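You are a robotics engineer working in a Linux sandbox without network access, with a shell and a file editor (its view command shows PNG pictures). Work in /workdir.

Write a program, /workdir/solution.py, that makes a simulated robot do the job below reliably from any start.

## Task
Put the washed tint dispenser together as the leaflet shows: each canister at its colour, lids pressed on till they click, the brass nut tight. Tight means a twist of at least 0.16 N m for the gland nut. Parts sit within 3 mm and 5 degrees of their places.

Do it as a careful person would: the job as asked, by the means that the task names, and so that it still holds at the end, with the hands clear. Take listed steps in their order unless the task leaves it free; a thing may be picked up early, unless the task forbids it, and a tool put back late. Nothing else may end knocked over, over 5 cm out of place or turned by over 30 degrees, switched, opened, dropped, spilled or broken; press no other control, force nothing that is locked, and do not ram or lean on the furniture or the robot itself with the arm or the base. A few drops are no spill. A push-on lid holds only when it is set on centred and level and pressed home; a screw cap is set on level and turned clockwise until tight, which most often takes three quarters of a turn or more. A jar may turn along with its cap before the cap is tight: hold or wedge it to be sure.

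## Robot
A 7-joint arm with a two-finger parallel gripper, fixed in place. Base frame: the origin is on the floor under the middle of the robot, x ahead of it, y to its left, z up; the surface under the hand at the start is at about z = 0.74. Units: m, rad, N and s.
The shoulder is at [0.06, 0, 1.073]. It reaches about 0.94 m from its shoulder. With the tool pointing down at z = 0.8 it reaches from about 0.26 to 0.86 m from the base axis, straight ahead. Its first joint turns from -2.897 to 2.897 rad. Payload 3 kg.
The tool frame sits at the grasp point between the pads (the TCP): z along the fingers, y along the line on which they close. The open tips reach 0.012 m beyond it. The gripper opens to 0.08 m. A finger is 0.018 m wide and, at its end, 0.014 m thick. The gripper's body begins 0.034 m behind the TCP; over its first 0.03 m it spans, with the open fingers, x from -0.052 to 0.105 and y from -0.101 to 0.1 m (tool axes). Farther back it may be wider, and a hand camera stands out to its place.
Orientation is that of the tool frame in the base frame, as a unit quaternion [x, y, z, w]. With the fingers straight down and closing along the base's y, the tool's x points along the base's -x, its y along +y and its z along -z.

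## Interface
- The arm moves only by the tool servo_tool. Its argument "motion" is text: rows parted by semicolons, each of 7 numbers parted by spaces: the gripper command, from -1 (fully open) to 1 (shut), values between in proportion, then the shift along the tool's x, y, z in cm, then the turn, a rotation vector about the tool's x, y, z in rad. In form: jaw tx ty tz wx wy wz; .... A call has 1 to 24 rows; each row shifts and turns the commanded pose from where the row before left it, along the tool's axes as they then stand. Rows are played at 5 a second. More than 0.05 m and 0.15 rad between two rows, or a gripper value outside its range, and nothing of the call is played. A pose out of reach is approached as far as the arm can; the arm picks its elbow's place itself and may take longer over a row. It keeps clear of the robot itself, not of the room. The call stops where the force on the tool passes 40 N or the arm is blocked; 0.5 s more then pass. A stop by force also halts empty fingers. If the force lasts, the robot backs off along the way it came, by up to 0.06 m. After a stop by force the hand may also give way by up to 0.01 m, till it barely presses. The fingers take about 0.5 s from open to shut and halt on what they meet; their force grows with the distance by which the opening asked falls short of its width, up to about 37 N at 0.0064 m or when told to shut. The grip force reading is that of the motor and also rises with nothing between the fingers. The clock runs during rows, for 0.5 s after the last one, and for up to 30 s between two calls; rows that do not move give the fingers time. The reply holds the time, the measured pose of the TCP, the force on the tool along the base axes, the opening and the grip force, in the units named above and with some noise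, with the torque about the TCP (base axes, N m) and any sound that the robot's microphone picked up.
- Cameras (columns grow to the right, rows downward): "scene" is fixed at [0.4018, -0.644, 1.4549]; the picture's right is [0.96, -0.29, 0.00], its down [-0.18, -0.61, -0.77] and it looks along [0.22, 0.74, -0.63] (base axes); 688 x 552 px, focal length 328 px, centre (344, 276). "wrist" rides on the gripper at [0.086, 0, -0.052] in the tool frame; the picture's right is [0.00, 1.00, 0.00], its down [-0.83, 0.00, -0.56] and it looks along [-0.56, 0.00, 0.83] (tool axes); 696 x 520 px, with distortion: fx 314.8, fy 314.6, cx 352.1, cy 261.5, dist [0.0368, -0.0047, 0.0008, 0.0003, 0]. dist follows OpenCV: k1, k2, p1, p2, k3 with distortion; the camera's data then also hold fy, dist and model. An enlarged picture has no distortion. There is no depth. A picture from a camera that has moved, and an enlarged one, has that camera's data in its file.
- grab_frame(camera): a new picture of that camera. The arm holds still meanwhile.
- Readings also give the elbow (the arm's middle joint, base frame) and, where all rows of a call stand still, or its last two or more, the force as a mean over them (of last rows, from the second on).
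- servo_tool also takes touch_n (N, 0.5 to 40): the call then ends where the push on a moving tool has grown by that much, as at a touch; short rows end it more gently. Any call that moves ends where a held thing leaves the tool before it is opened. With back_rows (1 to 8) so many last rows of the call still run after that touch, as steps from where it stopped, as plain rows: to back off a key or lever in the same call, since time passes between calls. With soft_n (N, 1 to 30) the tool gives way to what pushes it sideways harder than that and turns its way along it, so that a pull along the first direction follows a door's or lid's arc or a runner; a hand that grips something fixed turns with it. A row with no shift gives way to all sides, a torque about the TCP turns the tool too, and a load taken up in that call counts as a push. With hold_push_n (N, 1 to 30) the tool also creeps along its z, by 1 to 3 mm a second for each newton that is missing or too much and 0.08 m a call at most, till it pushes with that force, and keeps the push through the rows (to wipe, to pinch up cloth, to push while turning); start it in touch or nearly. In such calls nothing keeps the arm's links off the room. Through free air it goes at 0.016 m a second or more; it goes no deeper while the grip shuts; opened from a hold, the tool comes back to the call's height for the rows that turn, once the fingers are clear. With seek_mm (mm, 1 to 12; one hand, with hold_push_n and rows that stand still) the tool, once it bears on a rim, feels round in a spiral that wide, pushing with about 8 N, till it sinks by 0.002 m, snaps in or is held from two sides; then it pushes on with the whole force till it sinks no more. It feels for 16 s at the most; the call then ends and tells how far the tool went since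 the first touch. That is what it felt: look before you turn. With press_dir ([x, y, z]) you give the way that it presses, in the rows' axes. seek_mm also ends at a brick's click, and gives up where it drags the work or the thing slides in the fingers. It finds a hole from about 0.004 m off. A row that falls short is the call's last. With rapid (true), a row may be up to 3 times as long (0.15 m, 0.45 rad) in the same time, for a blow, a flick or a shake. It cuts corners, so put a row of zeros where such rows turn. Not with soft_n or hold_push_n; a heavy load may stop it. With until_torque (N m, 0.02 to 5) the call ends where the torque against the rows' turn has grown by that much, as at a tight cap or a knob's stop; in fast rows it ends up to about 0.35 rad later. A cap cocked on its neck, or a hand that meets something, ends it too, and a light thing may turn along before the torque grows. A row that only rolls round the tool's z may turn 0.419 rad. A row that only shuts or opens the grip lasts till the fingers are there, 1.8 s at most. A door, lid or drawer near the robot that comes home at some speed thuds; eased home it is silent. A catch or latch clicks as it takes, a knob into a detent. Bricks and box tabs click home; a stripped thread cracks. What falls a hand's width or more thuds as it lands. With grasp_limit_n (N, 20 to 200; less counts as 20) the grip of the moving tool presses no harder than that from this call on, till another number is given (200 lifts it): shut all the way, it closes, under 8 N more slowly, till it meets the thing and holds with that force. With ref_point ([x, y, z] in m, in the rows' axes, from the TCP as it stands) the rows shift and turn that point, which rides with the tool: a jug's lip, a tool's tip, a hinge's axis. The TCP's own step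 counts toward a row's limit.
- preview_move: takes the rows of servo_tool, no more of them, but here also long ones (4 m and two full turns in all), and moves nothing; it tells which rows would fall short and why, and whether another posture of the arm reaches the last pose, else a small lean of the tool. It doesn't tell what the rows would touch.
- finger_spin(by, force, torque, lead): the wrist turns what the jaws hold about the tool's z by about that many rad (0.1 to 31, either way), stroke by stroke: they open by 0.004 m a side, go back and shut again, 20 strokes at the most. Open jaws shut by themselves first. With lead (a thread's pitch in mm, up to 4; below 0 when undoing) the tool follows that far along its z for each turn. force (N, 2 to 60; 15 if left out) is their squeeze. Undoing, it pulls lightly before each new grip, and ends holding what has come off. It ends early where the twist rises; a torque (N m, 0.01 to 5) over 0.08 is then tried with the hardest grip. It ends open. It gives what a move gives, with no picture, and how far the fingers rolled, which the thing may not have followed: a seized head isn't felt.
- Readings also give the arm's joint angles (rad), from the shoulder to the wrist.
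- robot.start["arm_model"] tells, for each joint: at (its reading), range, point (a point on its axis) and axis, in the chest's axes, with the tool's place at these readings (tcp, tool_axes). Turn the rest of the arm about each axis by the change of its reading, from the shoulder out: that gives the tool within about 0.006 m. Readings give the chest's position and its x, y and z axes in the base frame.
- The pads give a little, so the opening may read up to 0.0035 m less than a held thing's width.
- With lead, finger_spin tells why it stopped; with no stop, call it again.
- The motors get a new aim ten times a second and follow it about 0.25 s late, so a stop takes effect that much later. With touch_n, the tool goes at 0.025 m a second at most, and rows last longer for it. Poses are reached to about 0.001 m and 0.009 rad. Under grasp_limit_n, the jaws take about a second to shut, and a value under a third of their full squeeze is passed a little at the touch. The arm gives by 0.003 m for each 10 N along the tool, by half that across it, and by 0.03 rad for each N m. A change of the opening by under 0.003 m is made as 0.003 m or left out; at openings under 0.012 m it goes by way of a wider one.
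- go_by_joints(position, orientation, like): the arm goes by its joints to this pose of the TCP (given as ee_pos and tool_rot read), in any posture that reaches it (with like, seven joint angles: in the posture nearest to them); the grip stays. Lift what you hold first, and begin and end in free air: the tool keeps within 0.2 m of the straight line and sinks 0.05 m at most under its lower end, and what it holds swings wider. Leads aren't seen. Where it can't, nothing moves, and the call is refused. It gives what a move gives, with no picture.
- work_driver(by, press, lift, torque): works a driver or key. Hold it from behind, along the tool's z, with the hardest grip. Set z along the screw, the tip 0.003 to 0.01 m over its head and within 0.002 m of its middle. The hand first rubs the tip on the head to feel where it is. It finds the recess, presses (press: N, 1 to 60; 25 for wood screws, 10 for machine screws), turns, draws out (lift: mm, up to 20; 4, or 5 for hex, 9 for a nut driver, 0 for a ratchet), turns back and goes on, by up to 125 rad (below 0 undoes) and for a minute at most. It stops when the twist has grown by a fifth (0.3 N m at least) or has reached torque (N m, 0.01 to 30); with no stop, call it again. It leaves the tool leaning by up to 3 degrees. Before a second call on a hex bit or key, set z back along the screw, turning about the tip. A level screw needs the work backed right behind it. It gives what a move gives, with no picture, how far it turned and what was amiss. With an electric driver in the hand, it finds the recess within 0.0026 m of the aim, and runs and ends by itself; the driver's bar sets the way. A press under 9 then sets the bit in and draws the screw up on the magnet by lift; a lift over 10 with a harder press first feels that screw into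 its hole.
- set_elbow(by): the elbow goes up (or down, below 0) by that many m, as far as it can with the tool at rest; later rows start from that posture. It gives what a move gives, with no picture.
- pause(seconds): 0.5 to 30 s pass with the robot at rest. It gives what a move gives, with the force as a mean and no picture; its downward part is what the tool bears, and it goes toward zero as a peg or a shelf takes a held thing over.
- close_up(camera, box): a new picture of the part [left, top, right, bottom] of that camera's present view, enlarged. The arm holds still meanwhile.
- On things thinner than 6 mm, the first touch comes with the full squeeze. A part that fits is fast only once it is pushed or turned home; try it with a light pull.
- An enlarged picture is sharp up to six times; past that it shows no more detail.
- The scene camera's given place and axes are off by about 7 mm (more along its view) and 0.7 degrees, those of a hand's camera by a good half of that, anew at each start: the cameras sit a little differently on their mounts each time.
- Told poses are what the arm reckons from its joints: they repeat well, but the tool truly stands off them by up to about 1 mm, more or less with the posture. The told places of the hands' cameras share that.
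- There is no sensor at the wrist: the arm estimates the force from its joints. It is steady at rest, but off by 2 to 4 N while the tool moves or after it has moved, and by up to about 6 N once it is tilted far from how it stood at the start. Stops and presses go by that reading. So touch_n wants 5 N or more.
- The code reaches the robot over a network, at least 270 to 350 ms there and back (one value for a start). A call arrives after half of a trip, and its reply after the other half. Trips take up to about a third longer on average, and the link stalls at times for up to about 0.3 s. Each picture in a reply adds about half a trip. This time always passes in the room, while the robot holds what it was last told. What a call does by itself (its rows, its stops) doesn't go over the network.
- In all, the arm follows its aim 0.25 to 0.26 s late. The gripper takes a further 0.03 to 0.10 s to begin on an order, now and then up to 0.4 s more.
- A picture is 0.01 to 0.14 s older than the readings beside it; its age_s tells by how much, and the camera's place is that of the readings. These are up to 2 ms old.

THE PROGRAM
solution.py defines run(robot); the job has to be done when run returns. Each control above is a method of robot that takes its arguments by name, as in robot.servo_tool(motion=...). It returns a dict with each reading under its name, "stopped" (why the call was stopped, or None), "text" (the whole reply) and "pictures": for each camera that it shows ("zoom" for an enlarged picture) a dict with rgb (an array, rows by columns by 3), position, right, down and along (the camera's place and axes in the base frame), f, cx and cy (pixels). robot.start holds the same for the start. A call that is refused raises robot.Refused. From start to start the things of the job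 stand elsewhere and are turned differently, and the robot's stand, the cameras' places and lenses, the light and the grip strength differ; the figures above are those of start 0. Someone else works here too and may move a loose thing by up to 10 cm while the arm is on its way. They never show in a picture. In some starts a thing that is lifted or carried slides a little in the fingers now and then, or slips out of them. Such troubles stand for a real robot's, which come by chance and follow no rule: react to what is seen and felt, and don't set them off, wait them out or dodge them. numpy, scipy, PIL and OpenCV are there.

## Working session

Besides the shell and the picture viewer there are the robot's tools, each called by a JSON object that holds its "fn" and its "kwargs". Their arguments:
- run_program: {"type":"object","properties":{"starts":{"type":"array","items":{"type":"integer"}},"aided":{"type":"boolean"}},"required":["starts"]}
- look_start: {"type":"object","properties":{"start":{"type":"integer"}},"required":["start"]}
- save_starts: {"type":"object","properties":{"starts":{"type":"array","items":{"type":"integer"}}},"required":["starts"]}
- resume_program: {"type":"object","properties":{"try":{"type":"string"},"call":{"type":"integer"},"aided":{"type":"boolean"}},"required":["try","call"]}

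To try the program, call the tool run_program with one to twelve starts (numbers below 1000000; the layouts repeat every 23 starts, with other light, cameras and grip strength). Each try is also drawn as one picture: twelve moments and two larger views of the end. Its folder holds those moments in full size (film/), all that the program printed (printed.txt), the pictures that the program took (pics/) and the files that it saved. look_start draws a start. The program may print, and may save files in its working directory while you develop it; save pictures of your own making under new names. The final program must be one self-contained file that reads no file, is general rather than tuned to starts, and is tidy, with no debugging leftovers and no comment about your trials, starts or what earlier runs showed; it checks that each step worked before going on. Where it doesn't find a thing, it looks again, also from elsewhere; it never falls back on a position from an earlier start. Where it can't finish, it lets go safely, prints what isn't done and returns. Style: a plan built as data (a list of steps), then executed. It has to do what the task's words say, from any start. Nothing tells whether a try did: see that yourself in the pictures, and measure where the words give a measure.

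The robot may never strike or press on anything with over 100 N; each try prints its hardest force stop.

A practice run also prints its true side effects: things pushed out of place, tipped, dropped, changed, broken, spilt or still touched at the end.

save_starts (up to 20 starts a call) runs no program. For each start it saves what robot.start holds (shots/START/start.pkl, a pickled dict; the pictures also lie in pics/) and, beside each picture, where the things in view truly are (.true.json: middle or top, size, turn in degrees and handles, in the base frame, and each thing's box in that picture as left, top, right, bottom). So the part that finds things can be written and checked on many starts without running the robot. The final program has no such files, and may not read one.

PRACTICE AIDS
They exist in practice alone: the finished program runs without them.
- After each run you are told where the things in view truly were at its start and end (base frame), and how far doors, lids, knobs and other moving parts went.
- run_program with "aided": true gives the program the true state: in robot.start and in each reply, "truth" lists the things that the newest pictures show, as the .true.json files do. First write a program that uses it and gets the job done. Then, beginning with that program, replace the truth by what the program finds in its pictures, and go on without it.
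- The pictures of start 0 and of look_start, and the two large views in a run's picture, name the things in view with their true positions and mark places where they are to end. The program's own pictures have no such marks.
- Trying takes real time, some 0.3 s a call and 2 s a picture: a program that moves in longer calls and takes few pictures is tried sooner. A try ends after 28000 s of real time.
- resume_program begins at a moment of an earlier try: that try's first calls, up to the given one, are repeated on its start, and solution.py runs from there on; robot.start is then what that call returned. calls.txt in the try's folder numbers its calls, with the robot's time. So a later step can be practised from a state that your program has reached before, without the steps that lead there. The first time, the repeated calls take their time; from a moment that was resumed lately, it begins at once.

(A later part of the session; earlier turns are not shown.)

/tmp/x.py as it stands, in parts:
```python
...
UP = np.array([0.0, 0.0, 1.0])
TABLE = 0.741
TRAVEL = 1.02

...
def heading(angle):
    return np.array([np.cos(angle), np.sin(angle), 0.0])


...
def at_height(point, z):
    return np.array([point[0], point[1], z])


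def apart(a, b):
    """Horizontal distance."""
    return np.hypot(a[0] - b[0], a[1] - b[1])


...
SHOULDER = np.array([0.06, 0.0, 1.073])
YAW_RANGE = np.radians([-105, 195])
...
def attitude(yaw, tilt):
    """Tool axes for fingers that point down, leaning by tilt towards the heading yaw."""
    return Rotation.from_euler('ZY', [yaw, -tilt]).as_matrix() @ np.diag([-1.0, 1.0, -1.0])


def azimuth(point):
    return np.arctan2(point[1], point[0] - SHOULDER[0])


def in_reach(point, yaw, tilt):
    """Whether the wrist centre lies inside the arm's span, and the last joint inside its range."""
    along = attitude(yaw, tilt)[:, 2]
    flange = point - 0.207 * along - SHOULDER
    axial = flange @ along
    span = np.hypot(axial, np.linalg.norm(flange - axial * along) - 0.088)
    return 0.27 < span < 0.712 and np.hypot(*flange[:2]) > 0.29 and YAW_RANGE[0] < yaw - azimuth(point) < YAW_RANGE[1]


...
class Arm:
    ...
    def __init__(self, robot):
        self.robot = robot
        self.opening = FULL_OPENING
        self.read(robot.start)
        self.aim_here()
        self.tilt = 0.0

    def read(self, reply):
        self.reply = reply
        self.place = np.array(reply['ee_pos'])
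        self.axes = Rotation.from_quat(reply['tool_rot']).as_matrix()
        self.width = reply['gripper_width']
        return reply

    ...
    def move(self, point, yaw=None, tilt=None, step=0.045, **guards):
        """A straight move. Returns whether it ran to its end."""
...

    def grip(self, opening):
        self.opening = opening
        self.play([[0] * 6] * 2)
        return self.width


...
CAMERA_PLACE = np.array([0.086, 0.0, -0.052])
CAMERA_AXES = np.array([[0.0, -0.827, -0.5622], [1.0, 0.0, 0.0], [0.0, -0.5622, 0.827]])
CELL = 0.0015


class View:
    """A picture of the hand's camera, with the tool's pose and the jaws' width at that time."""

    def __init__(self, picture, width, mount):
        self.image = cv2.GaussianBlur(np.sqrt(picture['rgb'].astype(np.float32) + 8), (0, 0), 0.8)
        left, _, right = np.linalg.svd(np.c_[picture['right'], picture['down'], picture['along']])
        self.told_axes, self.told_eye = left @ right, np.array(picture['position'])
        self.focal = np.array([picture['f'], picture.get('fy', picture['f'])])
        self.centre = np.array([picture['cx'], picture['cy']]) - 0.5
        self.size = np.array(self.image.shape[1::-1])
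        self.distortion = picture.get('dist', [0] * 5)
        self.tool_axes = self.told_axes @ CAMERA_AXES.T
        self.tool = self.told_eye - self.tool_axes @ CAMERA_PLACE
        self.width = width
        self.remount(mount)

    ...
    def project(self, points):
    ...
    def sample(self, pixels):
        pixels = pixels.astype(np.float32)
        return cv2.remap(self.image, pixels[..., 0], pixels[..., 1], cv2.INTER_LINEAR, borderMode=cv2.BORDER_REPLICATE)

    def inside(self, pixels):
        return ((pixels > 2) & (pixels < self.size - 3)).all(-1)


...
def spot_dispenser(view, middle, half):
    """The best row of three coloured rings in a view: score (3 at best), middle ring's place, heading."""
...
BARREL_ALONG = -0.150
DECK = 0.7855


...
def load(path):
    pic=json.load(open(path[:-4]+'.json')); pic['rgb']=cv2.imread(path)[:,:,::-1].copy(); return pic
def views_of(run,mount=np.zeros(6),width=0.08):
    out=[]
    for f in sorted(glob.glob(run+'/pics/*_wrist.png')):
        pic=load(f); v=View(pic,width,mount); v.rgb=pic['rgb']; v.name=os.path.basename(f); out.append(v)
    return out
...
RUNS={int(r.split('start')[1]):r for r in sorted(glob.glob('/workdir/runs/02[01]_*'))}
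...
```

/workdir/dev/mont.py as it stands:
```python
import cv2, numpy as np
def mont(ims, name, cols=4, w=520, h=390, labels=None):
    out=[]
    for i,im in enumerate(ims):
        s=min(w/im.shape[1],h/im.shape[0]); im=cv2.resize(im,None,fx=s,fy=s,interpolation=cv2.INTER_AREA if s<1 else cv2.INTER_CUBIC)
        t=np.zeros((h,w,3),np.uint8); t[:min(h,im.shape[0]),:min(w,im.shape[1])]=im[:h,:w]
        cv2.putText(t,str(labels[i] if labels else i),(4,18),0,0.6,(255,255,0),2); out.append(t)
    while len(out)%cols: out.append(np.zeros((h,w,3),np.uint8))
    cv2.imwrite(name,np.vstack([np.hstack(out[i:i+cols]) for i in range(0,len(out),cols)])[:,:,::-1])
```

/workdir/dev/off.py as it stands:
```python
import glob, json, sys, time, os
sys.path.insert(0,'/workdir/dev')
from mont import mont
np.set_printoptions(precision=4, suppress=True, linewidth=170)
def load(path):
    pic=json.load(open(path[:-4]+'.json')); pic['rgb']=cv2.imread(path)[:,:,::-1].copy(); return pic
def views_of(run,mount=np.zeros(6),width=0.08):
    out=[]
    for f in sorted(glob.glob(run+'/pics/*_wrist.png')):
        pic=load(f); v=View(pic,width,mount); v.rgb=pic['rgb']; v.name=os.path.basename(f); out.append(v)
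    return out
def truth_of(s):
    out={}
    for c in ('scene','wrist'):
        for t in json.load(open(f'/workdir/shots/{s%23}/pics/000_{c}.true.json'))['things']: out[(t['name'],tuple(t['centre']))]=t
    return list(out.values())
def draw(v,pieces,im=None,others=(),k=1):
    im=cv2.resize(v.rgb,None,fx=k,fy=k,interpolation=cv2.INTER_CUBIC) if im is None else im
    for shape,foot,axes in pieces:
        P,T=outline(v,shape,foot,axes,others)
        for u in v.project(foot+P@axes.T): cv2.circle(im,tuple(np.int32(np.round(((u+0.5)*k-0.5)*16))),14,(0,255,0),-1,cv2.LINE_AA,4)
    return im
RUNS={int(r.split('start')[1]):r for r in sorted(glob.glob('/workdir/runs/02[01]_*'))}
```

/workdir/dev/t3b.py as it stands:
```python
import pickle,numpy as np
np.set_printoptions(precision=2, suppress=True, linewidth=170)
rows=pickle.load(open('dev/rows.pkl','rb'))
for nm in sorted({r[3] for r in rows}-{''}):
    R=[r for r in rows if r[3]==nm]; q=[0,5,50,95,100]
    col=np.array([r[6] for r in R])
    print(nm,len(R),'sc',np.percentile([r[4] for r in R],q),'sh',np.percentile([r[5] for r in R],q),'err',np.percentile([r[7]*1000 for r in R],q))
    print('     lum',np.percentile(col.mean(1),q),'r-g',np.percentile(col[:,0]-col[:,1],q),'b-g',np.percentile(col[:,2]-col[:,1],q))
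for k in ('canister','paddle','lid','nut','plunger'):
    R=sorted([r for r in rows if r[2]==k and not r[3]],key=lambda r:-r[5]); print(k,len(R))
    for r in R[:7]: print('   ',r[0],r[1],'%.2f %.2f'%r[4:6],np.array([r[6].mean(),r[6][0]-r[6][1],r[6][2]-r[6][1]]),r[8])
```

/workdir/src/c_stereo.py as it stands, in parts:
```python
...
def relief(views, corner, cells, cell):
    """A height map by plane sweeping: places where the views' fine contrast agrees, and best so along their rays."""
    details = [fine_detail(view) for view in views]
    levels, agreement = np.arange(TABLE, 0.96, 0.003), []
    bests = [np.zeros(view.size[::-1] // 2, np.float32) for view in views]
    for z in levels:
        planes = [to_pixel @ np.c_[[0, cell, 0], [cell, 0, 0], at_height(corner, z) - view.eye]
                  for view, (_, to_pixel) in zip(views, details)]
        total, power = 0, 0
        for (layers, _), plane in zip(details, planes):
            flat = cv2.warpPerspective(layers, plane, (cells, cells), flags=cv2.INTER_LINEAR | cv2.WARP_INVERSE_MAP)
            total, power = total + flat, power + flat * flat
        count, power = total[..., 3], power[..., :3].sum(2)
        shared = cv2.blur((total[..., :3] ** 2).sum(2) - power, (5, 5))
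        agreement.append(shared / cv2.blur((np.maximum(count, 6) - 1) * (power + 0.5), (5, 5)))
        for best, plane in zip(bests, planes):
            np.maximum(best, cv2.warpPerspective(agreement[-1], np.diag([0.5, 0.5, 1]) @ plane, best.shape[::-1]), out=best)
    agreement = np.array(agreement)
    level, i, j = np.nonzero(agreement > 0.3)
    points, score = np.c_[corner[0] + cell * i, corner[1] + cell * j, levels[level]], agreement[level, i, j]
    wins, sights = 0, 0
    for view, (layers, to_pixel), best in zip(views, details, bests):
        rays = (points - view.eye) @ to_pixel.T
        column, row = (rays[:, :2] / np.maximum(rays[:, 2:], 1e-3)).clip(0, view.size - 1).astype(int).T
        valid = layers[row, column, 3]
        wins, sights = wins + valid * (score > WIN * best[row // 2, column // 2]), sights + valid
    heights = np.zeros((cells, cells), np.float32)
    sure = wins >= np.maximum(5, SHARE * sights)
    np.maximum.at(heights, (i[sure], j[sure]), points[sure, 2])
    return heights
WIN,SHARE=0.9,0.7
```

View /workdir/start0/pics/000_wrist.png

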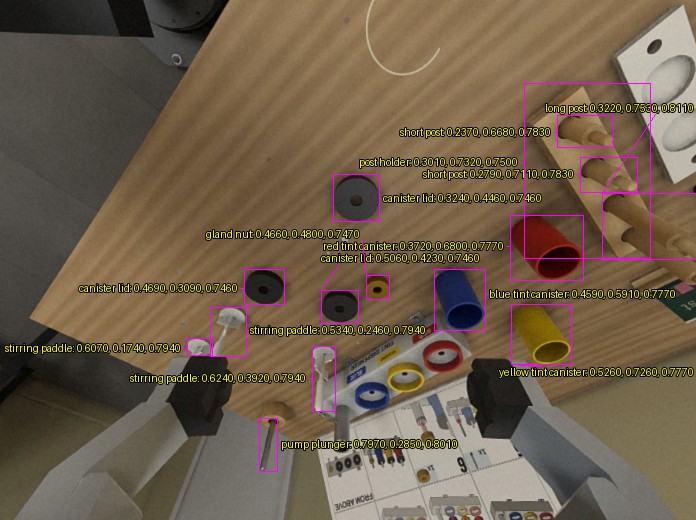

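```bash
cd /workdir; ls runs/022_start20 runs/022_start20/pics; cat dev/s5.py; cat dev/t3.py; cat dev/t4.py; python -c "
import sys; sys.path.insert(0,'dev')
from mont import mont; import cv2,glob
mont([cv2.imread(f)[:,:,::-1] for f in sorted(glob.glob('runs/022_start20/pics/*_zoom.png'))],'pics/z.png',2,760,600)"
```

```text
runs/022_start20:
calls.txt
film
film.png
pics
printed.txt
solution.py

runs/022_start20/pics:
000_scene.json
000_scene.png
000_wrist.json
000_wrist.png
113_scene.json
113_scene.png
114_zoom.json
114_zoom.png
116_scene.json
116_scene.png
117_zoom.json
117_zoom.png
def run(robot):
    arm=Arm(robot); b=np.array([0.7147,-0.3135,0.855]); arm.grip(0)
    for x,y,low in ((-0.056,0,0.77),(-0.063,0,0.77),(-0.056,0.025,0.785),(-0.056,0.04,0.79),(0,0.06,0.79),(0,0.1,0.79),(0,0.111,0.79),(0.036,0.06,0.79),(0.042,0.06,0.79),(-0.036,0.06,0.79),(-0.042,0.06,0.79),(0.055,0,0.78),(0.09,0,0.78),(0.09,0.028,0.78),(0.115,0,0.78)):
        yaw=np.pi/2-np.arctan2(y,-x); 
        if yaw<-1.9: yaw+=2*np.pi
        p=b-attitude(yaw,0)@[x,y,0]
        arm.move(at_height(arm.aim,0.9)); arm.travel(at_height(p,0.9),yaw,0); arm.move(at_height(p,0.828)); arm.move(at_height(p,0.828)); f0=arm.reply['force'][2]
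        ok=arm.move(at_height(p,low),step=0.002,touch_n=6); loc=(b-arm.place)@arm.axes
        print((x,y),ok,np.round(loc*1000,1),'F',round(arm.reply['force'][2]-f0,1))
    arm.move(at_height(arm.aim,0.9)); p=b+[-0.058,0,0]; arm.travel(at_height(p,0.9),0,0); arm.move(at_height(p,0.84)); print('spout',arm.move(at_height(p,0.824),step=0.002,touch_n=6),arm.place)
    arm.move(at_height(p,1.0))
    sc=robot.start['pictures']['scene']; e=np.array(sc['position']); ax=np.array(sc['along']); h=np.arctan2(ax[1],ax[0])
    p=at_height(e+0.4*heading(h),e[2]-0.075); arm.grip(0.04)
    for yaw in (h+np.pi/2,h+np.pi):
        arm.travel(p,yaw,0); pic=robot.grab_frame(camera='scene')['pictures']['scene']; d=arm.place+0.04*UP-e
        c=np.array([pic['cx'],pic['cy']])+pic['f']*np.array([d@pic['right'],d@pic['down']])/(d@ax); print(arm.place,arm.reply['tool_rot'],c)
        robot.close_up(camera='scene',box=[int(max(0,c[0]-110)),int(max(0,c[1]-90)),int(c[0]+110),int(c[1]+70)])
import pickle
CAL=pickle.load(open('dev/cal.pkl','rb'))
K={'canister':(Shape(((0.025,0,0.075),),((0.022,0.075),)),0.075,(0.025,0.022),0.0235),
'paddle':(Shape(((0.021,0,0.003),(0.004,0.003,0.06),(0.0061,0.060,0.104)),((0.0038,0.108),)),0.003,(0.021,),0.015),
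'lid':(Shape(((0.0285,0,0.013),),((0.0077,0.013),)),0.013,(0.0285,0.0077),0.018),
'nut':(Shape(((0.0178,0,0.014),),((0.007,0.014),)),0.014,(0.0178,0.007),0.0125),
'plunger':(Shape(((0.024,0,0.030),(0.006,0.030,0.113)),((0.0106,0.030),)),0.030,(0.024,0.0106),0.017)}
rows=[]
for s,r in sorted(RUNS.items()):
    x=CAL[s]; V=views_of(r,x[4:]); T=truth_of(s); t=time.time()
    for vi,v in enumerate(V):
        if vi<6 or vi%2: continue
        mid=v.eye+0.1*heading(np.arctan2(v.axes[1,2],v.axes[0,2]))
        for k,(shape,z,radii,rc) in K.items():
            G=grid(mid,0.3,TABLE+z); sc,flat=roundness(v,G,radii); ins=v.inside(v.project(G))
            tone=np.log(flat); ref=np.median(tone[ins],0)
            pk=np.argwhere((sc==cv2.dilate(sc,np.ones((15,15))))&(sc>0.3))
            for c in map(tuple,pk):
                p=at_height(G[c],TABLE)
                if np.linalg.norm(p-v.eye)>0.55: continue
                a=np.linspace(0,2*np.pi,24); ring=G[c]+rc*np.c_[np.cos(a),np.sin(a),0*a]
                col=np.median(np.log(v.sample(v.project(ring)[None]))[0],0)-ref
                n,sh=fit([v],lambda n,view:[(shape,np.r_[n,TABLE],EYE)],p[:2],[0.003]*2)
                tr=[t for t in T if k in t['name'] and 'holder' not in t['name'] and (k!='canister' or 'tint' in t['name']) and apart(t['centre'],n)<0.005]
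                rows.append((s,vi,k,tr[0]['name'] if tr else '',sc[c],sh,col,apart(tr[0]['centre'],n) if tr else 0,n))
    print(s,time.time()-t)
pickle.dump(rows,open('dev/rows.pkl','wb'))
import pickle
TABLE=0.74
CAL=pickle.load(open('dev/cal.pkl','rb'))
ims=[]
for s in (2,3,13,16,6,10):
    r=RUNS[s]; x=CAL[s]; V=views_of(r,x[4:])[1:]; t=time.time()
    corner=x[:2]-0.5; H=relief(V,corner,500,0.002); A=H; print(s,time.time()-t)
    pickle.dump((H,A),open(f'dev/cloud{s}.pkl','wb'))
    im=cv2.applyColorMap(np.uint8(np.clip((H-0.74)/0.22*255,0,255)),cv2.COLORMAP_JET)[:,:,::-1]*(A>0.3)[...,None]
    im=np.ascontiguousarray(im)
    for t in truth_of(s): cv2.circle(im,tuple(np.int32((np.array(t['centre'][:2])-corner)/0.002)[::-1]),int(min(t['size'][:2])*250)+2,(255,255,255),1)
    u,w=heading(x[3]),heading(x[3]+np.pi/2)
    for k in range(4): cv2.circle(im,tuple(np.int32(((x[:3]+0.3685*u+(0.06*k-0.005)*w)[:2]-corner)/0.002)[::-1]),8,(255,0,255),1)
    M=np.array([[-u[1],-w[1],0],[-u[0],-w[0],0]])*0.8; M[:,2]=250-M[:,:2]@[320,260]
    im=cv2.warpAffine(im,M,(640,440),flags=cv2.WARP_INVERSE_MAP)
    ims.append(im)
mont(ims,'pics/st.png',3,640,440)
```

View /workdir/pics/z.png

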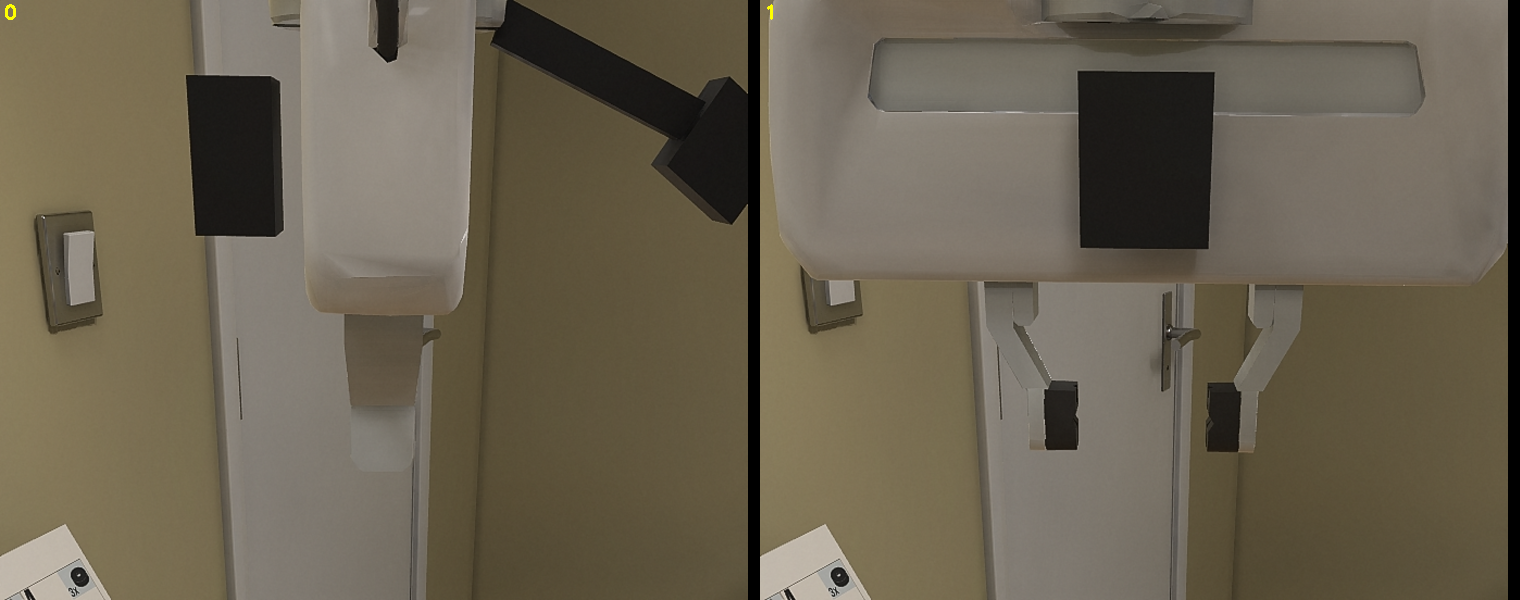

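```bash
cd /workdir; cat runs/022_start20/printed.txt; cat runs/022_start20/pics/114_zoom.json; cat runs/022_start20/pics/117_zoom.json; cat shots/3/pics/000_scene.true.json | head -c 3000
```

```text
(-0.056, 0) False [-55.6  -0.2 -46.2] F 0.5
(-0.063, 0) False [-63.    0.3 -46.4] F 1.3
(-0.056, 0.025) False [-56.   25.5 -46.1] F 0.8
(-0.056, 0.04) True [-56.3  39.7 -65.1] F -0.2
(0, 0.06) False [  0.1  60.1 -35.3] F 0.9
(0, 0.1) False [ -0.8  99.9 -35.6] F 0.4
(0, 0.111) False [ -0.6 111.4 -43.1] F 1.5
(0.036, 0.06) True [ 35.8  59.8 -65.5] F -0.7
(0.042, 0.06) True [ 41.6  60.4 -65.6] F 0.9
(-0.036, 0.06) True [-36.1  59.8 -65.4] F -0.2
(-0.042, 0.06) True [-41.7  60.3 -65.9] F 0.8
(0.055, 0) True [ 55.3  -0.1 -73.6] F 1.9
(0.09, 0) False [ 89.9  -0.3 -50.4] F 2.0
(0.09, 0.028) True [ 90.   28.9 -74.8] F 1.2
(0.115, 0) False [116.4   1.3 -63.7] F 0.3
spout False [ 0.6573 -0.3129  0.829 ]
[0.5237 0.1122 1.2215] [-0.153, 0.988, 0.002, 0.001] [344.28379513  84.87530186]
[0.5238 0.1126 1.2215] [0.807, -0.59, -0.001, -0.001] [344.06530134  84.90992278]
{"position": [0.4021, 0.4935, 1.2962], "right": [-0.9525, -0.3045, 0.0], "down": [-0.1665, 0.5209, -0.8372], "along": [0.2549, -0.7975, -0.5468], "f": 1114.8, "cx": 344.0, "cy": 863.1, "age_s": 0.105}{"position": [0.4021, 0.4935, 1.2962], "right": [-0.9525, -0.3045, 0.0], "down": [-0.1665, 0.5209, -0.8372], "along": [0.2549, -0.7975, -0.5468], "f": 1114.8, "cx": 344.0, "cy": 863.1, "age_s": 0.072}{"time_s": 0.0, "things": [{"name": "red tint canister", "centre": [0.414, 0.617, 0.777], "size": [0.05, 0.05, 0.075], "yaw": -34.0, "tilt": 0, "foot_top_z": [0.74, 0.815], "box": [262, 415, 300, 466]}, {"name": "stirring paddle", "centre": [0.884, 0.361, 0.794], "size": [0.042, 0.042, 0.108], "yaw": 88.0, "tilt": 0, "foot_top_z":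 [0.74, 0.848], "box": [273, 224, 284, 259]}, {"name": "yellow tint canister", "centre": [0.521, 0.652, 0.777], "size": [0.05, 0.05, 0.075], "yaw": -44.0, "tilt": 0, "foot_top_z": [0.74, 0.815], "box": [214, 379, 253, 426]}, {"name": "stirring paddle", "centre": [0.649, 0.211, 0.794], "size": [0.042, 0.042, 0.108], "yaw": -116.0, "tilt": 0, "foot_top_z": [0.74, 0.848], "box": [363, 243, 378, 280]}, {"name": "blue tint canister", "centre": [0.478, 0.51, 0.777], "size": [0.05, 0.05, 0.075], "yaw": -20.0, "tilt": 0, "foot_top_z": [0.74, 0.815], "box": [300, 351, 329, 396]}, {"name": "stirring paddle", "centre": [0.54, 0.321, 0.794], "size": [0.042, 0.042, 0.108], "yaw": -82.0, "tilt": 0, "foot_top_z": [0.74, 0.848], "box": [358, 285, 376, 325]}, {"name": "pump plunger", "centre": [0.69, 0.307, 0.801], "size": [0.018, 0.018, 0.112], "yaw": -32.0, "tilt": 0, "foot_top_z": [0.745, 0.857], "box": [330, 247, 336, 277]}, {"name": "canister lid", "centre": [0.292, 0.433, 0.746], "size": [0.057, 0.057, 0.013], "yaw": -133.0, "tilt": 0, "foot_top_z": [0.74, 0.753], "box": [398, 417, 433, 456]}, {"name": "canister lid", "centre": [0.401, 0.309, 0.746], "size": [0.057, 0.057, 0.013], "yaw": -124.0, "tilt": 0, "foot_top_z": [0.74, 0.753], "box": [401, 341, 429, 368]}, {"name": "canister lid", "centre": [0.508, 0.406, 0.746], "size": [0.057, 0.057, 0.013], "yaw": 107.0, "tilt": 0, "foot_top_z": [0.74, 0.753], "box": [335, 332, 361, 358]}, {"name": "gland nut", "centre": [0.624, 0.437, 0.747], "size": [0.036, 0.036, 0.014], "yaw": 123.0, "tilt": 0, "foot_top_z": [0.74, 0.754], "box": [299, 311, 315, 327]}, {"name": "plunger holder", "centre": [0.69, 0.307, 0.755], "size": [0.048, 0.048, 0.03], "yaw": -32.0, "tilt": 0, "foot_top_z": [0.74, 0.77], "box": [324, 269, 343, 289]}]}
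```

```bash
cd /workdir; cat > /tmp/h.py <<'E'
import json,numpy as np,cv2
from scipy.spatial.transform import Rotation as R
np.set_printoptions(precision=1,suppress=True)
im=cv2.imread('runs/022_start20/pics/114_zoom.png'); k=min(760/im.shape[1],600/im.shape[0]); print(im.shape,k)
def bp(n,tcp,q,px,axis,val):
    c=json.load(open(f'runs/022_start20/pics/{n}_zoom.json')); A=R.from_quat(q).as_matrix()
    u,v=np.array(px)/k
    d=np.array(c['along'])+np.array(c['right'])*(u-c['cx'])/c['f']+np.array(c['down'])*(v-c['cy'])/c['f']
    e=(np.array(c['position'])-tcp)@A; d=d@A; t=(val-e[axis])/d[axis]; return (e+t*d)*1000,e
t=np.array([0.5237,0.1122,1.2215]); q=[-0.153,0.988,0.002,0.001]
print(bp(114,t,q,(380,470),1,0)[1])
s=np.sign(bp(114,t,q,(380,470),1,0)[1][1])
for nm,px,y in [('tipL',(352,470),0.034),('tipR',(414,470),0.034),('bodyL',(306,300),0.1),('bodyR',(464,300),0.1),('bodyTopL',(301,10),0.1),('bodyTopR',(476,10),0.1),('box',(195,236),0.02),('box2',(277,236),0.02),('boxtop',(187,76),0.02),('camlow',(730,223),0.02),('camleft',(653,163),0.02),('camtop',(728,78),0.02),('stalk',(492,42),0.005),('stalk2',(678,132),0.005)]:
    print(nm,bp(114,t,q,px,1,s*y)[0])
q=[0.807,-0.59,-0.001,-0.001]
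s=np.sign(bp(117,t,q,(380,470),0,0)[1][0]);print(s)
for nm,px,x in [('padL',(1078,449),0.009),('padLtop',(1078,381),0.009),('tipout',(1030,449),0.009),('tipout2',(1029,389),0.009),('crank',(987,328),0.01),('root',(985,283),0.01),('rootin',(1037,283),0.01),('rootin2',(1037,318),0.01),('padR',(1208,451),0.009),('tipoutR',(1255,451),0.009),('crankR',(1301,330),0.01),('bodyL',(820,279),0.016),('bodyL2',(780,235),0.016),('bodyR',(1480,283),0.016),('bodyR2',(1507,245),0.016),('box',(1081,248),0.052),('boxR',(1208,248),0.052)]:
    print(nm,bp(117,t,q,(px[0]-760,px[1]),0,s*x)[0])
E
python /tmp/h.py
```

```text
(552, 688, 3) 1.0869565217391304
[ 0.   0.4 -0.1]
tipL [-6.5 34.   3.5]
tipR [11.4 34.   3.4]
bodyL [-15.1 100.  -46. ]
bodyR [ 19.7 100.  -46.1]
bodyTopL [-14.7 100.  -96.9]
bodyTopR [ 19.9 100.  -97. ]
box [-49.   20.  -54.2]
box2 [-26.7  20.  -54.2]
boxtop [-48.3  20.  -89.7]
camlow [ 96.   20.  -57.6]
camleft [ 73.4  20.  -71.2]
camtop [ 90.2  20.  -89.6]
stalk [ 30.5   5.  -97.8]
stalk2 [ 82.1   5.  -78.2]
-1.0
padL [ -9.  -17.3   2.6]
padLtop [ -9.  -16.8 -16.5]
tipout [ -9.  -32.    2.6]
tipout2 [ -9.  -31.5 -14.3]
crank [-10.  -42.8 -30.7]
root [-10.  -42.6 -42.2]
rootin [-10.  -27.8 -42.2]
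rootin2 [-10.  -28.2 -33.3]
padR [-9.  22.4  3.1]
tipoutR [-9.  36.7  3.1]
crankR [-10.   48.1 -30.2]
bodyL [-16.  -88.  -43.7]
bodyL2 [-16.  -97.5 -54.3]
bodyR [-16.   96.6 -42.8]
bodyR2 [-16.  102.6 -52. ]
box [-52.  -13.5 -53.3]
boxR [-52.   18.3 -53.3]
```

```bash
cd /workdir; cat > /tmp/t.py <<'E'
import pickle
for s in range(23):
    st=pickle.load(open(f'shots/{s}/start.pkl','rb')); p=st['pictures']['wrist']; A=Rotation.from_quat(st['tool_rot']).as_matrix()
    v=View(p,0.08,np.zeros(6)); sc,o,a=spot_dispenser(v,(0.6,0.15),0.55)
    print(s,(np.array(p['position'])-st['ee_pos'])@A,np.array(p['along'])@A,p['rgb'].shape[:2],round(p['f']),'%.2f'%sc,o[:2],round(np.degrees(a)),st['ee_pos'],st['chest position'][2])
print(st.keys())
E
cat src/*.py dev/off.py /tmp/t.py > /tmp/x.py; python /tmp/x.py; cat runs/014_start1/solution.py | tail -40; cat runs/014_start1/printed.txt | cut -c1-260 | head -40
```

```text
0 [ 0.0859 -0.0001 -0.0522] [-0.5622 -0.0014  0.827 ] (520, 696) 315 2.56 [0.6185 0.527 ] 134 [0.2555, 0.441, 1.0654] 1.0727
1 [ 0.0871  0.0002 -0.0518] [-0.5632  0.0003  0.8263] (520, 696) 315 1.60 [ 0.701  -0.1165] 90 [0.24, -0.3062, 1.0772] 1.073
2 [ 0.0867  0.0003 -0.052 ] [-0.5629 -0.0007  0.8265] (520, 696) 315 2.31 [0.578  0.4985] 134 [0.1275, 0.5128, 1.0445] 1.073
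3 [ 0.087  -0.0005 -0.0522] [-0.5623 -0.0006  0.827 ] (520, 696) 315 2.66 [0.656  0.4925] 136 [0.4296, 0.2991, 1.1088] 1.0729
4 [ 0.0866  0.     -0.0521] [-0.5617  0.0002  0.8274] (520, 696) 315 2.57 [0.551  0.5345] 134 [0.2036, 0.3981, 1.0536] 1.0731
5 [ 0.0862  0.0004 -0.0523] [-0.5611  0.0019  0.8278] (520, 696) 315 2.63 [ 0.803 -0.16 ] 88 [0.418, -0.0724, 1.0759] 1.0732
6 [ 0.0858 -0.0002 -0.0523] [-0.5618 -0.0017  0.8273] (520, 696) 315 2.67 [ 0.71   -0.1195] 90 [0.4439, -0.1954, 1.0482] 1.073
7 [ 0.0864  0.0004 -0.0524] [-0.5638  0.0002  0.8259] (520, 696) 315 2.09 [ 0.7085 -0.115 ] 90 [0.3948, -0.2442, 1.0623] 1.073
8 [ 0.0863  0.0003 -0.0515] [-0.561  -0.0015  0.8279] (520, 696) 315 2.56 [0.719  0.4115] 134 [0.3999, 0.0617, 1.1319] 1.0729
9 [ 0.0859  0.     -0.0524] [-0.5619 -0.0003  0.8272] (520, 696) 315 2.64 [0.6455 0.4955] 134 [0.4349, 0.2972, 1.0949] 1.0732
10 [ 0.086   0.0001 -0.0523] [-0.5636 -0.0004  0.8261] (520, 696) 315 2.56 [0.5405 0.5285] 134 [0.1409, 0.4728, 1.082] 1.0731
11 [ 0.0864  0.0007 -0.0522] [-0.5633 -0.0022  0.8262] (520, 696) 315 1.12 [0.617 0.455] 132 [0.4508, 0.0203, 1.0571] 1.0729
12 [ 0.0859 -0.0004 -0.0524] [-0.562  -0.0006  0.8271] (520, 696) 315 2.67 [0.65   0.4205] 134 [0.3622, 0.301, 1.1096] 1.073
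13 [ 0.0858 -0.0002 -0.0523] [-0.5619  0.0011  0.8272] (520, 696) 315 2.79 [ 0.584  -0.0175] 0 [0.397, 0.1042, 1.106] 1.0731
14 [ 0.0865  0.0003 -0.0522] [-0.5636 -0.0013  0.826 ] (520, 696) 315 2.42 [ 0.707 -0.157] 88 [0.2167, -0.3075, 1.0781] 1.0731
15 [ 0.0866 -0.0004 -0.0522] [-0.5616  0.0002  0.8274] (520, 696) 315 2.67 [ 0.71   -0.1645] 88 [0.4112, 0.1237, 1.0959] 1.073
16 [ 0.0865  0.0008 -0.0526] [-0.5618 -0.0002  0.8273] (520, 696) 315 2.54 [0.8105 0.1865] 90 [0.4306, 0.223, 1.0695] 1.073
17 [ 0.0866 -0.0005 -0.0523] [-0.5618 -0.0003  0.8273] (520, 696) 315 2.63 [ 0.5795 -0.016 ] 0 [0.265, -0.2057, 1.1116] 1.0727
18 [ 0.087   0.0004 -0.052 ] [-0.563  -0.0007  0.8265] (520, 696) 315 2.66 [ 0.71  -0.112] 90 [0.4298, -0.0943, 1.1007] 1.0727
19 [ 0.0867 -0.0004 -0.0521] [-0.5642  0.0005  0.8257] (520, 696) 315 2.59 [ 0.698 -0.106] 90 [0.4838, -0.0352, 1.048] 1.073
20 [ 0.087   0.0001 -0.0521] [-0.5613 -0.0013  0.8276] (520, 696) 315 1.84 [ 0.701 -0.166] 92 [0.3544, -0.3308, 1.0785] 1.073
21 [ 0.0863 -0.0005 -0.0522] [-0.5637 -0.0014  0.8261] (520, 696) 315 2.73 [0.5885 0.494 ] 134 [0.4543, 0.2898, 1.1356] 1.073
22 [ 0.0868 -0.0007 -0.0524] [-0.5629  0.0007  0.8265] (520, 696) 315 2.75 [ 0.5855 -0.013 ] 0 [0.487, -0.197, 1.0463] 1.0731
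dict_keys(['stopped', 'text', 'time', 'ee_pos', 'tool_rot', 'force', 'ft_torque', 'gripper_width', 'gripper_force', 'joint angles', 'elbow', 'chest position', 'chest axes', 'pictures', 'arm_model'])
                LOG.append((tag,'zoom',z,a.p.copy(),a.R.copy(),a.last.get('joint angles')))
            except Exception as e: print(tag,e)
    return rep
def dump(): pickle.dump(LOG,open('log.pkl','wb'))
class Arm2(Arm):
    def __init__(s,robot):
        super().__init__(robot); s.cp=s.p.copy(); s.cR=s.R.copy()
    def rows(s,p,R,step=0.04,turn=0.14,jaw=None):
        a,b=s.p,s.R; s.p,s.R=s.cp,s.cR; r=super().rows(p,R,step,turn,jaw); s.p,s.R=a,b; return r
    def go(s,p,R=None,step=0.04,**kw):
        R=s.cR if R is None else R; rows=s.rows(p,R,step)
        for i in range(0,len(rows),24):
            rep=s.play(rows[i:i+24],**kw)
            if rep['stopped']: break
        s.cp,s.cR=np.array(p,float),R
        if rep['stopped']: s.cp=s.p.copy()
        elif not kw: s.cp=s.cp+0.5*(s.p-s.cp)
        return rep
    def grip(s,w,**kw):
        s.jaw=1-2*w/0.08; return s.play([[s.jaw,0,0,0,0,0,0]]*2,**kw)
    def push(s,n,rows=3,**kw):
        rep=s.play([[s.jaw,0,0,0,0,0,0]]*rows,hold_push_n=n,**kw); s.cp=s.p.copy(); return rep
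def say(tag,rep):
    std=('stopped','text','time','ee_pos','tool_rot','force','ft_torque','gripper_width','gripper_force','joint angles','elbow',"joints allow a turn about the tool's z of",'chest position','chest axes','truth','pictures','arm_model','stops so far')
    print(tag,rep['time'],rep['ee_pos'],'F',rep['force'],'T',rep['ft_torque'],'w',rep['gripper_width'],rep['gripper_force'],rep['stopped'],{k:v for k,v in rep.items() if k not in std})
def truth(a,name):
    rep=a.r.grab_frame(camera='scene')
    for t in rep.get('truth',[]):
        if name in t['name']: print('   ',t)
def run(robot):
    a = Arm2(robot); a.jaw=1
    for k in range(3):
        say('spin',a.upd(robot.finger_spin(by=9,torque=0.25,lead=1.5))); truth(a,'nut')
    a.cp=a.p.copy(); a.cR=a.R.copy(); 
    say('grip',a.grip(0))
    for i in range(6):
        rep=a.play([[1,0,0,0,0,0,0.03]]*2); say('turn',rep); truth(a,'nut')
        if abs(rep['ft_torque'][2])>0.6: break
    say('open',a.grip(0.046)); truth(a,'nut')
    a.cp=a.p.copy(); a.cR=a.R.copy(); a.go(a.cp+[0,0,0.1])
spin 337.0 [0.7149, -0.2625, 0.8673] F [-0.8, 1.7, -0.6] T [-0.25, -0.12, 0.13] w 0.0525 0.1 the twist at the wrist rose to the torque asked for {'mean force': [-0.65, 1.83, -0.66], 'fingers rolled': 7.749, 'strokes': 5}
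    {'name': 'gland nut', 'centre': [0.715, -0.262, 0.852], 'size': [0.036, 0.036, 0.014], 'yaw': 180.0, 'tilt': 0, 'foot_top_z': [0.845, 0.859]}
spin 350.1 [0.715, -0.2625, 0.8674] F [0.9, 0.8, -0.9] T [-0.18, 0.11, 0.05] w 0.0525 0.1 the twist at the wrist rose to the torque asked for {'mean force': [0.87, 0.82, -0.87], 'fingers rolled': 0.035, 'strokes': 2}
    {'name': 'gland nut', 'centre': [0.715, -0.262, 0.852], 'size': [0.036, 0.036, 0.014], 'yaw': 179.0, 'tilt': 0, 'foot_top_z': [0.845, 0.859]}
spin 363.2 [0.7155, -0.2624, 0.8673] F [0.6, -0.8, -2.4] T [0.1, 0.2, 0.11] w 0.0528 0.0 the twist at the wrist rose to the torque asked for {'mean force': [0.59, -0.87, -2.35], 'fingers rolled': 0.017, 'strokes': 2}
    {'name': 'gland nut', 'centre': [0.715, -0.262, 0.852], 'size': [0.036, 0.036, 0.014], 'yaw': 179.0, 'tilt': 0, 'foot_top_z': [0.845, 0.859]}
grip 365.7 [0.7155, -0.2624, 0.8673] F [0.7, -0.8, -2.3] T [0.08, 0.2, 0.11] w 0.0347 36.1 None {'mean force': [0.64, -0.86, -2.31]}
turn 367.0 [0.7156, -0.2624, 0.8673] F [-0.2, 1.2, -1.8] T [-0.16, 0.11, 0.36] w 0.0347 36.5 None {}
    {'name': 'gland nut', 'centre': [0.715, -0.262, 0.852], 'size': [0.036, 0.036, 0.014], 'yaw': 179.0, 'tilt': 0, 'foot_top_z': [0.845, 0.859]}
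turn 368.7 [0.7154, -0.2624, 0.8673] F [0.7, 2.0, -0.4] T [-0.14, 0.08, 0.23] w 0.035 35.7 None {}
    {'name': 'gland nut', 'centre': [0.715, -0.262, 0.852], 'size': [0.036, 0.036, 0.014], 'yaw': 179.0, 'tilt': 0, 'foot_top_z': [0.845, 0.859]}
turn 370.5 [0.7155, -0.2624, 0.8673] F [0.7, -0.2, -0.3] T [-0.19, 0.12, 0.31] w 0.035 35.8 None {}
    {'name': 'gland nut', 'centre': [0.715, -0.262, 0.852], 'size': [0.036, 0.036, 0.014], 'yaw': 179.0, 'tilt': 0, 'foot_top_z': [0.845, 0.859]}
turn 372.4 [0.7156, -0.2624, 0.8673] F [0.1, 0.1, -0.8] T [-0.04, 0.0, 0.2] w 0.035 36.2 None {}
    {'name': 'gland nut', 'centre': [0.715, -0.262, 0.852], 'size': [0.036, 0.036, 0.014], 'yaw': 179.0, 'tilt': 0, 'foot_top_z': [0.845, 0.859]}
turn 374.2 [0.7154, -0.2624, 0.8673] F [0.9, 1.9, -1.1] T [-0.29, 0.13, 0.14] w 0.035 36.2 None {}
    {'name': 'gland nut', 'centre': [0.715, -0.262, 0.852], 'size': [0.036, 0.036, 0.014], 'yaw': 179.0, 'tilt': 0, 'foot_top_z': [0.845, 0.859]}
turn 375.9 [0.7155, -0.2625, 0.8673] F [0.4, -1.0, 0.0] T [0.07, 0.03, -0.01] w 0.0347 35.9 None {}
    {'name': 'gland nut', 'centre': [0.715, -0.262, 0.852], 'size': [0.036, 0.036, 0.014], 'yaw': 179.0, 'tilt': 0, 'foot_top_z': [0.845, 0.859]}
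open 377.7 [0.7155, -0.2624, 0.8673] F [0.7, -0.7, -0.3] T [0.07, 0.01, -0.01] w 0.0455 0.1 None {'mean force': [0.77, -0.78, -0.4]}
    {'name': 'gland nut', 'centre': [0.715, -0.262, 0.852], 'size': [0.036, 0.036, 0.014], 'yaw': 179.0, 'tilt': 0, 'foot_top_z': [0.845, 0.859]}
```

```bash
cd /workdir; python - <<'E'
import re
s=open('src/a_base.py').read()
s=s.replace("TABLE = 0.741\nTRAVEL = 1.02","TABLE = 0.7405\nDECK = TABLE + 0.045\nTRAVEL = 1.03")
s=s.replace('''def in_reach(point, yaw, tilt):
    """Whether the wrist centre lies inside the arm's span, and the last joint inside its range."""
    along = attitude(yaw, tilt)[:, 2]
    flange = point - 0.207 * along - SHOULDER
    axial = flange @ along
    span = np.hypot(axial, np.linalg.norm(flange - axial * along) - 0.088)
    return 0.27 < span < 0.712 and np.hypot(*flange[:2]) > 0.29 and YAW_RANGE[0] < yaw - azimuth(point) < YAW_RANGE[1]
''','''def wrist_of(point, along):
    """The middle of the last joint, and the wrist centre, which stands off its axis towards the shoulder."""
    flange = point - 0.207 * along
    inward = np.cross(along, np.cross(SHOULDER - flange, along))
    return flange, flange + 0.088 * inward / np.linalg.norm(inward)


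def in_reach(point, yaw, tilt):
    flange, wrist = wrist_of(point, attitude(yaw, tilt)[:, 2])
    return (0.27 < np.linalg.norm(wrist - SHOULDER) < 0.712 and apart(flange, SHOULDER) > 0.29
            and YAW_RANGE[0] < yaw - azimuth(point) < YAW_RANGE[1])
''')
s=s.replace('''    return Rotation.from_euler('ZY', [yaw, -tilt]).as_matrix() @ np.diag([-1.0, 1.0, -1.0])''',
'''    ahead, left = heading(yaw), heading(yaw + np.pi / 2)
    return np.c_[-np.cos(tilt) * ahead - np.sin(tilt) * UP, left, np.sin(tilt) * ahead - np.cos(tilt) * UP]''')
s=s.replace('''    def __init__(self, picture, width, mount):
''','''    def __init__(self, reply, mount):
        picture = reply['pictures']['wrist']
''')
s=s.replace('''        self.tool_axes = self.told_axes @ CAMERA_AXES.T
        self.tool = self.told_eye - self.tool_axes @ CAMERA_PLACE
        self.width = width
''','''        self.tool, self.tool_axes = np.array(reply['ee_pos']), Rotation.from_quat(reply['tool_rot']).as_matrix()
        self.width = reply['gripper_width']
''')
s=s.replace('''CAMERA_AXES = np.array([[0.0, -0.827, -0.5622], [1.0, 0.0, 0.0], [0.0, -0.5622, 0.827]])''','''CAMERA_SIGHT = np.array([-0.562, 0.0, 0.827])''')
s=s.replace('''    def grip(self, opening):''','''    def sink(self, z, step):
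        """Goes straight down, and stops at a touch. Returns whether it got there."""
        return self.move(at_height(self.aim, z), step=step, touch_n=6)

    def grip(self, opening):''')
open('src/a_base.py','w').write(s)
s=open('src/b_fit.py').read()
s=s.replace("DECK = 0.7855\n","")
open('src/b_fit.py','w').write(s)
s=open('src/c_stereo.py').read()
s=s.replace("WIN * best","0.9 * best").replace("SHARE * sights","0.7 * sights").replace("WIN,SHARE=0.9,0.7\n","")
open('src/c_stereo.py','w').write(s)
s=open('dev/off.py').read()
s=s.replace("v=View(pic,width,mount);","v=View(fake(pic,width),mount);")
s=s.replace("def views_of","""CAMERA_AXES = np.array([[0.0, -0.827, -0.5622], [1.0, 0.0, 0.0], [0.0, -0.5622, 0.827]])
def fake(pic,width):
    A=Rotation.from_matrix(np.c_[pic['right'],pic['down'],pic['along']]@CAMERA_AXES.T)
    return {'pictures':{'wrist':pic},'ee_pos':pic['position']-A.apply(CAMERA_PLACE),'tool_rot':A.as_quat(),'gripper_width':width}
def views_of""")
open('dev/off.py','w').write(s)
E
cat > /tmp/t.py <<'E'
import pickle
print(abs(attitude(0.3,0.4)-Rotation.from_euler('ZY', [0.3, -0.4]).as_matrix() @ np.diag([-1.0, 1.0, -1.0])).max())
CAL=pickle.load(open('dev/cal.pkl','rb')); ims=[]
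for s,r in sorted(RUNS.items()):
    x=CAL[s]; V=views_of(r,x[4:])[1:]; u,w=heading(x[3]),heading(x[3]+np.pi/2)
    P=np.array([x[:3]+a*u+b*w for a in np.linspace(-0.18,0.105,30) for b in (-0.036,-0.033)])
    Q=np.array([at_height(x[:3],TABLE)+a*u+b*w for a in np.linspace(-0.3,0.3,30) for b in np.linspace(0.06,0.25,10)])
    def tone(P):
        c=np.median(np.vstack([np.log(v.sample(v.project(P)[None]))[0][v.inside(v.project(P))] for v in V]),0); return np.array([c[1],c[0]-c[1],c[2]-c[1]])
    print(s,tone(P),tone(Q),tone(Q)-tone(P))
    if len(ims)<4: ims.append(V[3].rgb)
mont(ims,'pics/c.png',2,696,520)
E
cat src/*.py dev/off.py /tmp/t.py > /tmp/x.py; python /tmp/x.py; python dev/t3b.py | head -16
```

```text
1.1102230246251565e-16
2 [ 2.5128  0.0555 -0.0581] [ 2.4217  0.1095 -0.1551] [-0.0911  0.054  -0.097 ]
3 [ 2.2404  0.0577 -0.0773] [ 2.1413  0.115  -0.1687] [-0.0991  0.0572 -0.0914]
5 [ 2.4418  0.0359 -0.0242] [ 2.3405  0.1067 -0.1322] [-0.1012  0.0707 -0.108 ]
6 [ 2.2973  0.0472 -0.0685] [ 2.2157  0.1056 -0.1667] [-0.0815  0.0584 -0.0982]
8 [ 2.3996  0.0638 -0.0691] [ 2.3164  0.127  -0.1694] [-0.0832  0.0631 -0.1003]
10 [ 2.3784  0.0473 -0.0662] [ 2.2713  0.1126 -0.1516] [-0.1071  0.0653 -0.0854]
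13 [ 2.4998  0.0424 -0.0614] [ 2.4048  0.1072 -0.1546] [-0.0951  0.0649 -0.0932]
15 [ 2.4719  0.0316 -0.0378] [ 2.3943  0.0938 -0.1414] [-0.0777  0.0623 -0.1036]
16 [ 2.3486  0.0637 -0.0565] [ 2.2683  0.1251 -0.1451] [-0.0803  0.0614 -0.0887]
17 [ 2.4548 -0.0241 -0.0047] [ 2.3937  0.027  -0.1025] [-0.0611  0.0511 -0.0979]
blue tint canister 39 sc [0.86 0.91 0.95 0.97 0.97] sh [0.34 0.42 0.6  0.86 0.88] err [0.15 0.3  0.92 2.03 2.19]
     lum [-0.25 -0.22 -0.12 -0.04 -0.03] r-g [-0.22 -0.2  -0.15 -0.1  -0.09] b-g [0.24 0.29 0.36 0.43 0.43]
canister lid 101 sc [0.39 0.72 0.89 0.93 0.94] sh [0.65 0.79 0.93 0.97 0.99] err [0.04 0.22 0.83 2.41 2.94]
     lum [-0.47 -0.38 -0.27 -0.21 -0.18] r-g [-0.11 -0.1  -0.09 -0.08 -0.07] b-g [0.12 0.13 0.14 0.15 0.16]
gland nut 43 sc [0.59 0.83 0.94 0.97 0.98] sh [0.61 0.69 0.83 0.96 1.  ] err [0.15 0.2  0.79 2.17 2.51]
     lum [-0.42 -0.34 -0.17  0.15  0.17] r-g [-0.01  0.01  0.04  0.06  0.06] b-g [-0.46 -0.45 -0.41 -0.35 -0.33]
pump plunger 33 sc [0.36 0.45 0.7  0.77 0.82] sh [0.65 0.69 0.8  0.89 0.9 ] err [0.2  0.31 1.16 1.83 2.  ]
     lum [-0.02  0.    0.09  0.14  0.16] r-g [-0.01 -0.01  0.    0.02  0.02] b-g [-0.06 -0.06 -0.03 -0.02 -0.01]
red tint canister 33 sc [0.62 0.77 0.94 0.95 0.95] sh [0.34 0.39 0.55 0.87 0.93] err [0.32 0.39 0.82 2.34 3.12]
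     lum [-0.28 -0.27 -0.19 -0.05 -0.01] r-g [0.21 0.25 0.34 0.41 0.44] b-g [-0.14  0.    0.05  0.11  0.12]
stirring paddle 96 sc [0.32 0.44 0.73 0.84 0.88] sh [0.28 0.52 0.65 0.8  0.95] err [0.15 0.37 0.99 1.82 2.61]
     lum [-0.01  0.12  0.19  0.25  0.28] r-g [-0.1  -0.09 -0.08 -0.07 -0.05] b-g [0.01 0.1  0.12 0.14 0.14]
yellow tint canister 28 sc [0.9  0.91 0.94 0.97 0.97] sh [0.39 0.46 0.7  0.88 0.95] err [0.06 0.2  0.83 1.6  1.78]
     lum [-0.05 -0.04  0.02  0.08  0.13] r-g [-0.03 -0.03 -0.01 -0.   -0.  ] b-g [-0.53 -0.5  -0.4  -0.31 -0.26]
canister 1268
    13 8 0.37 0.46 [-0.01 -0.05  0.08] [0.95 0.07]
```

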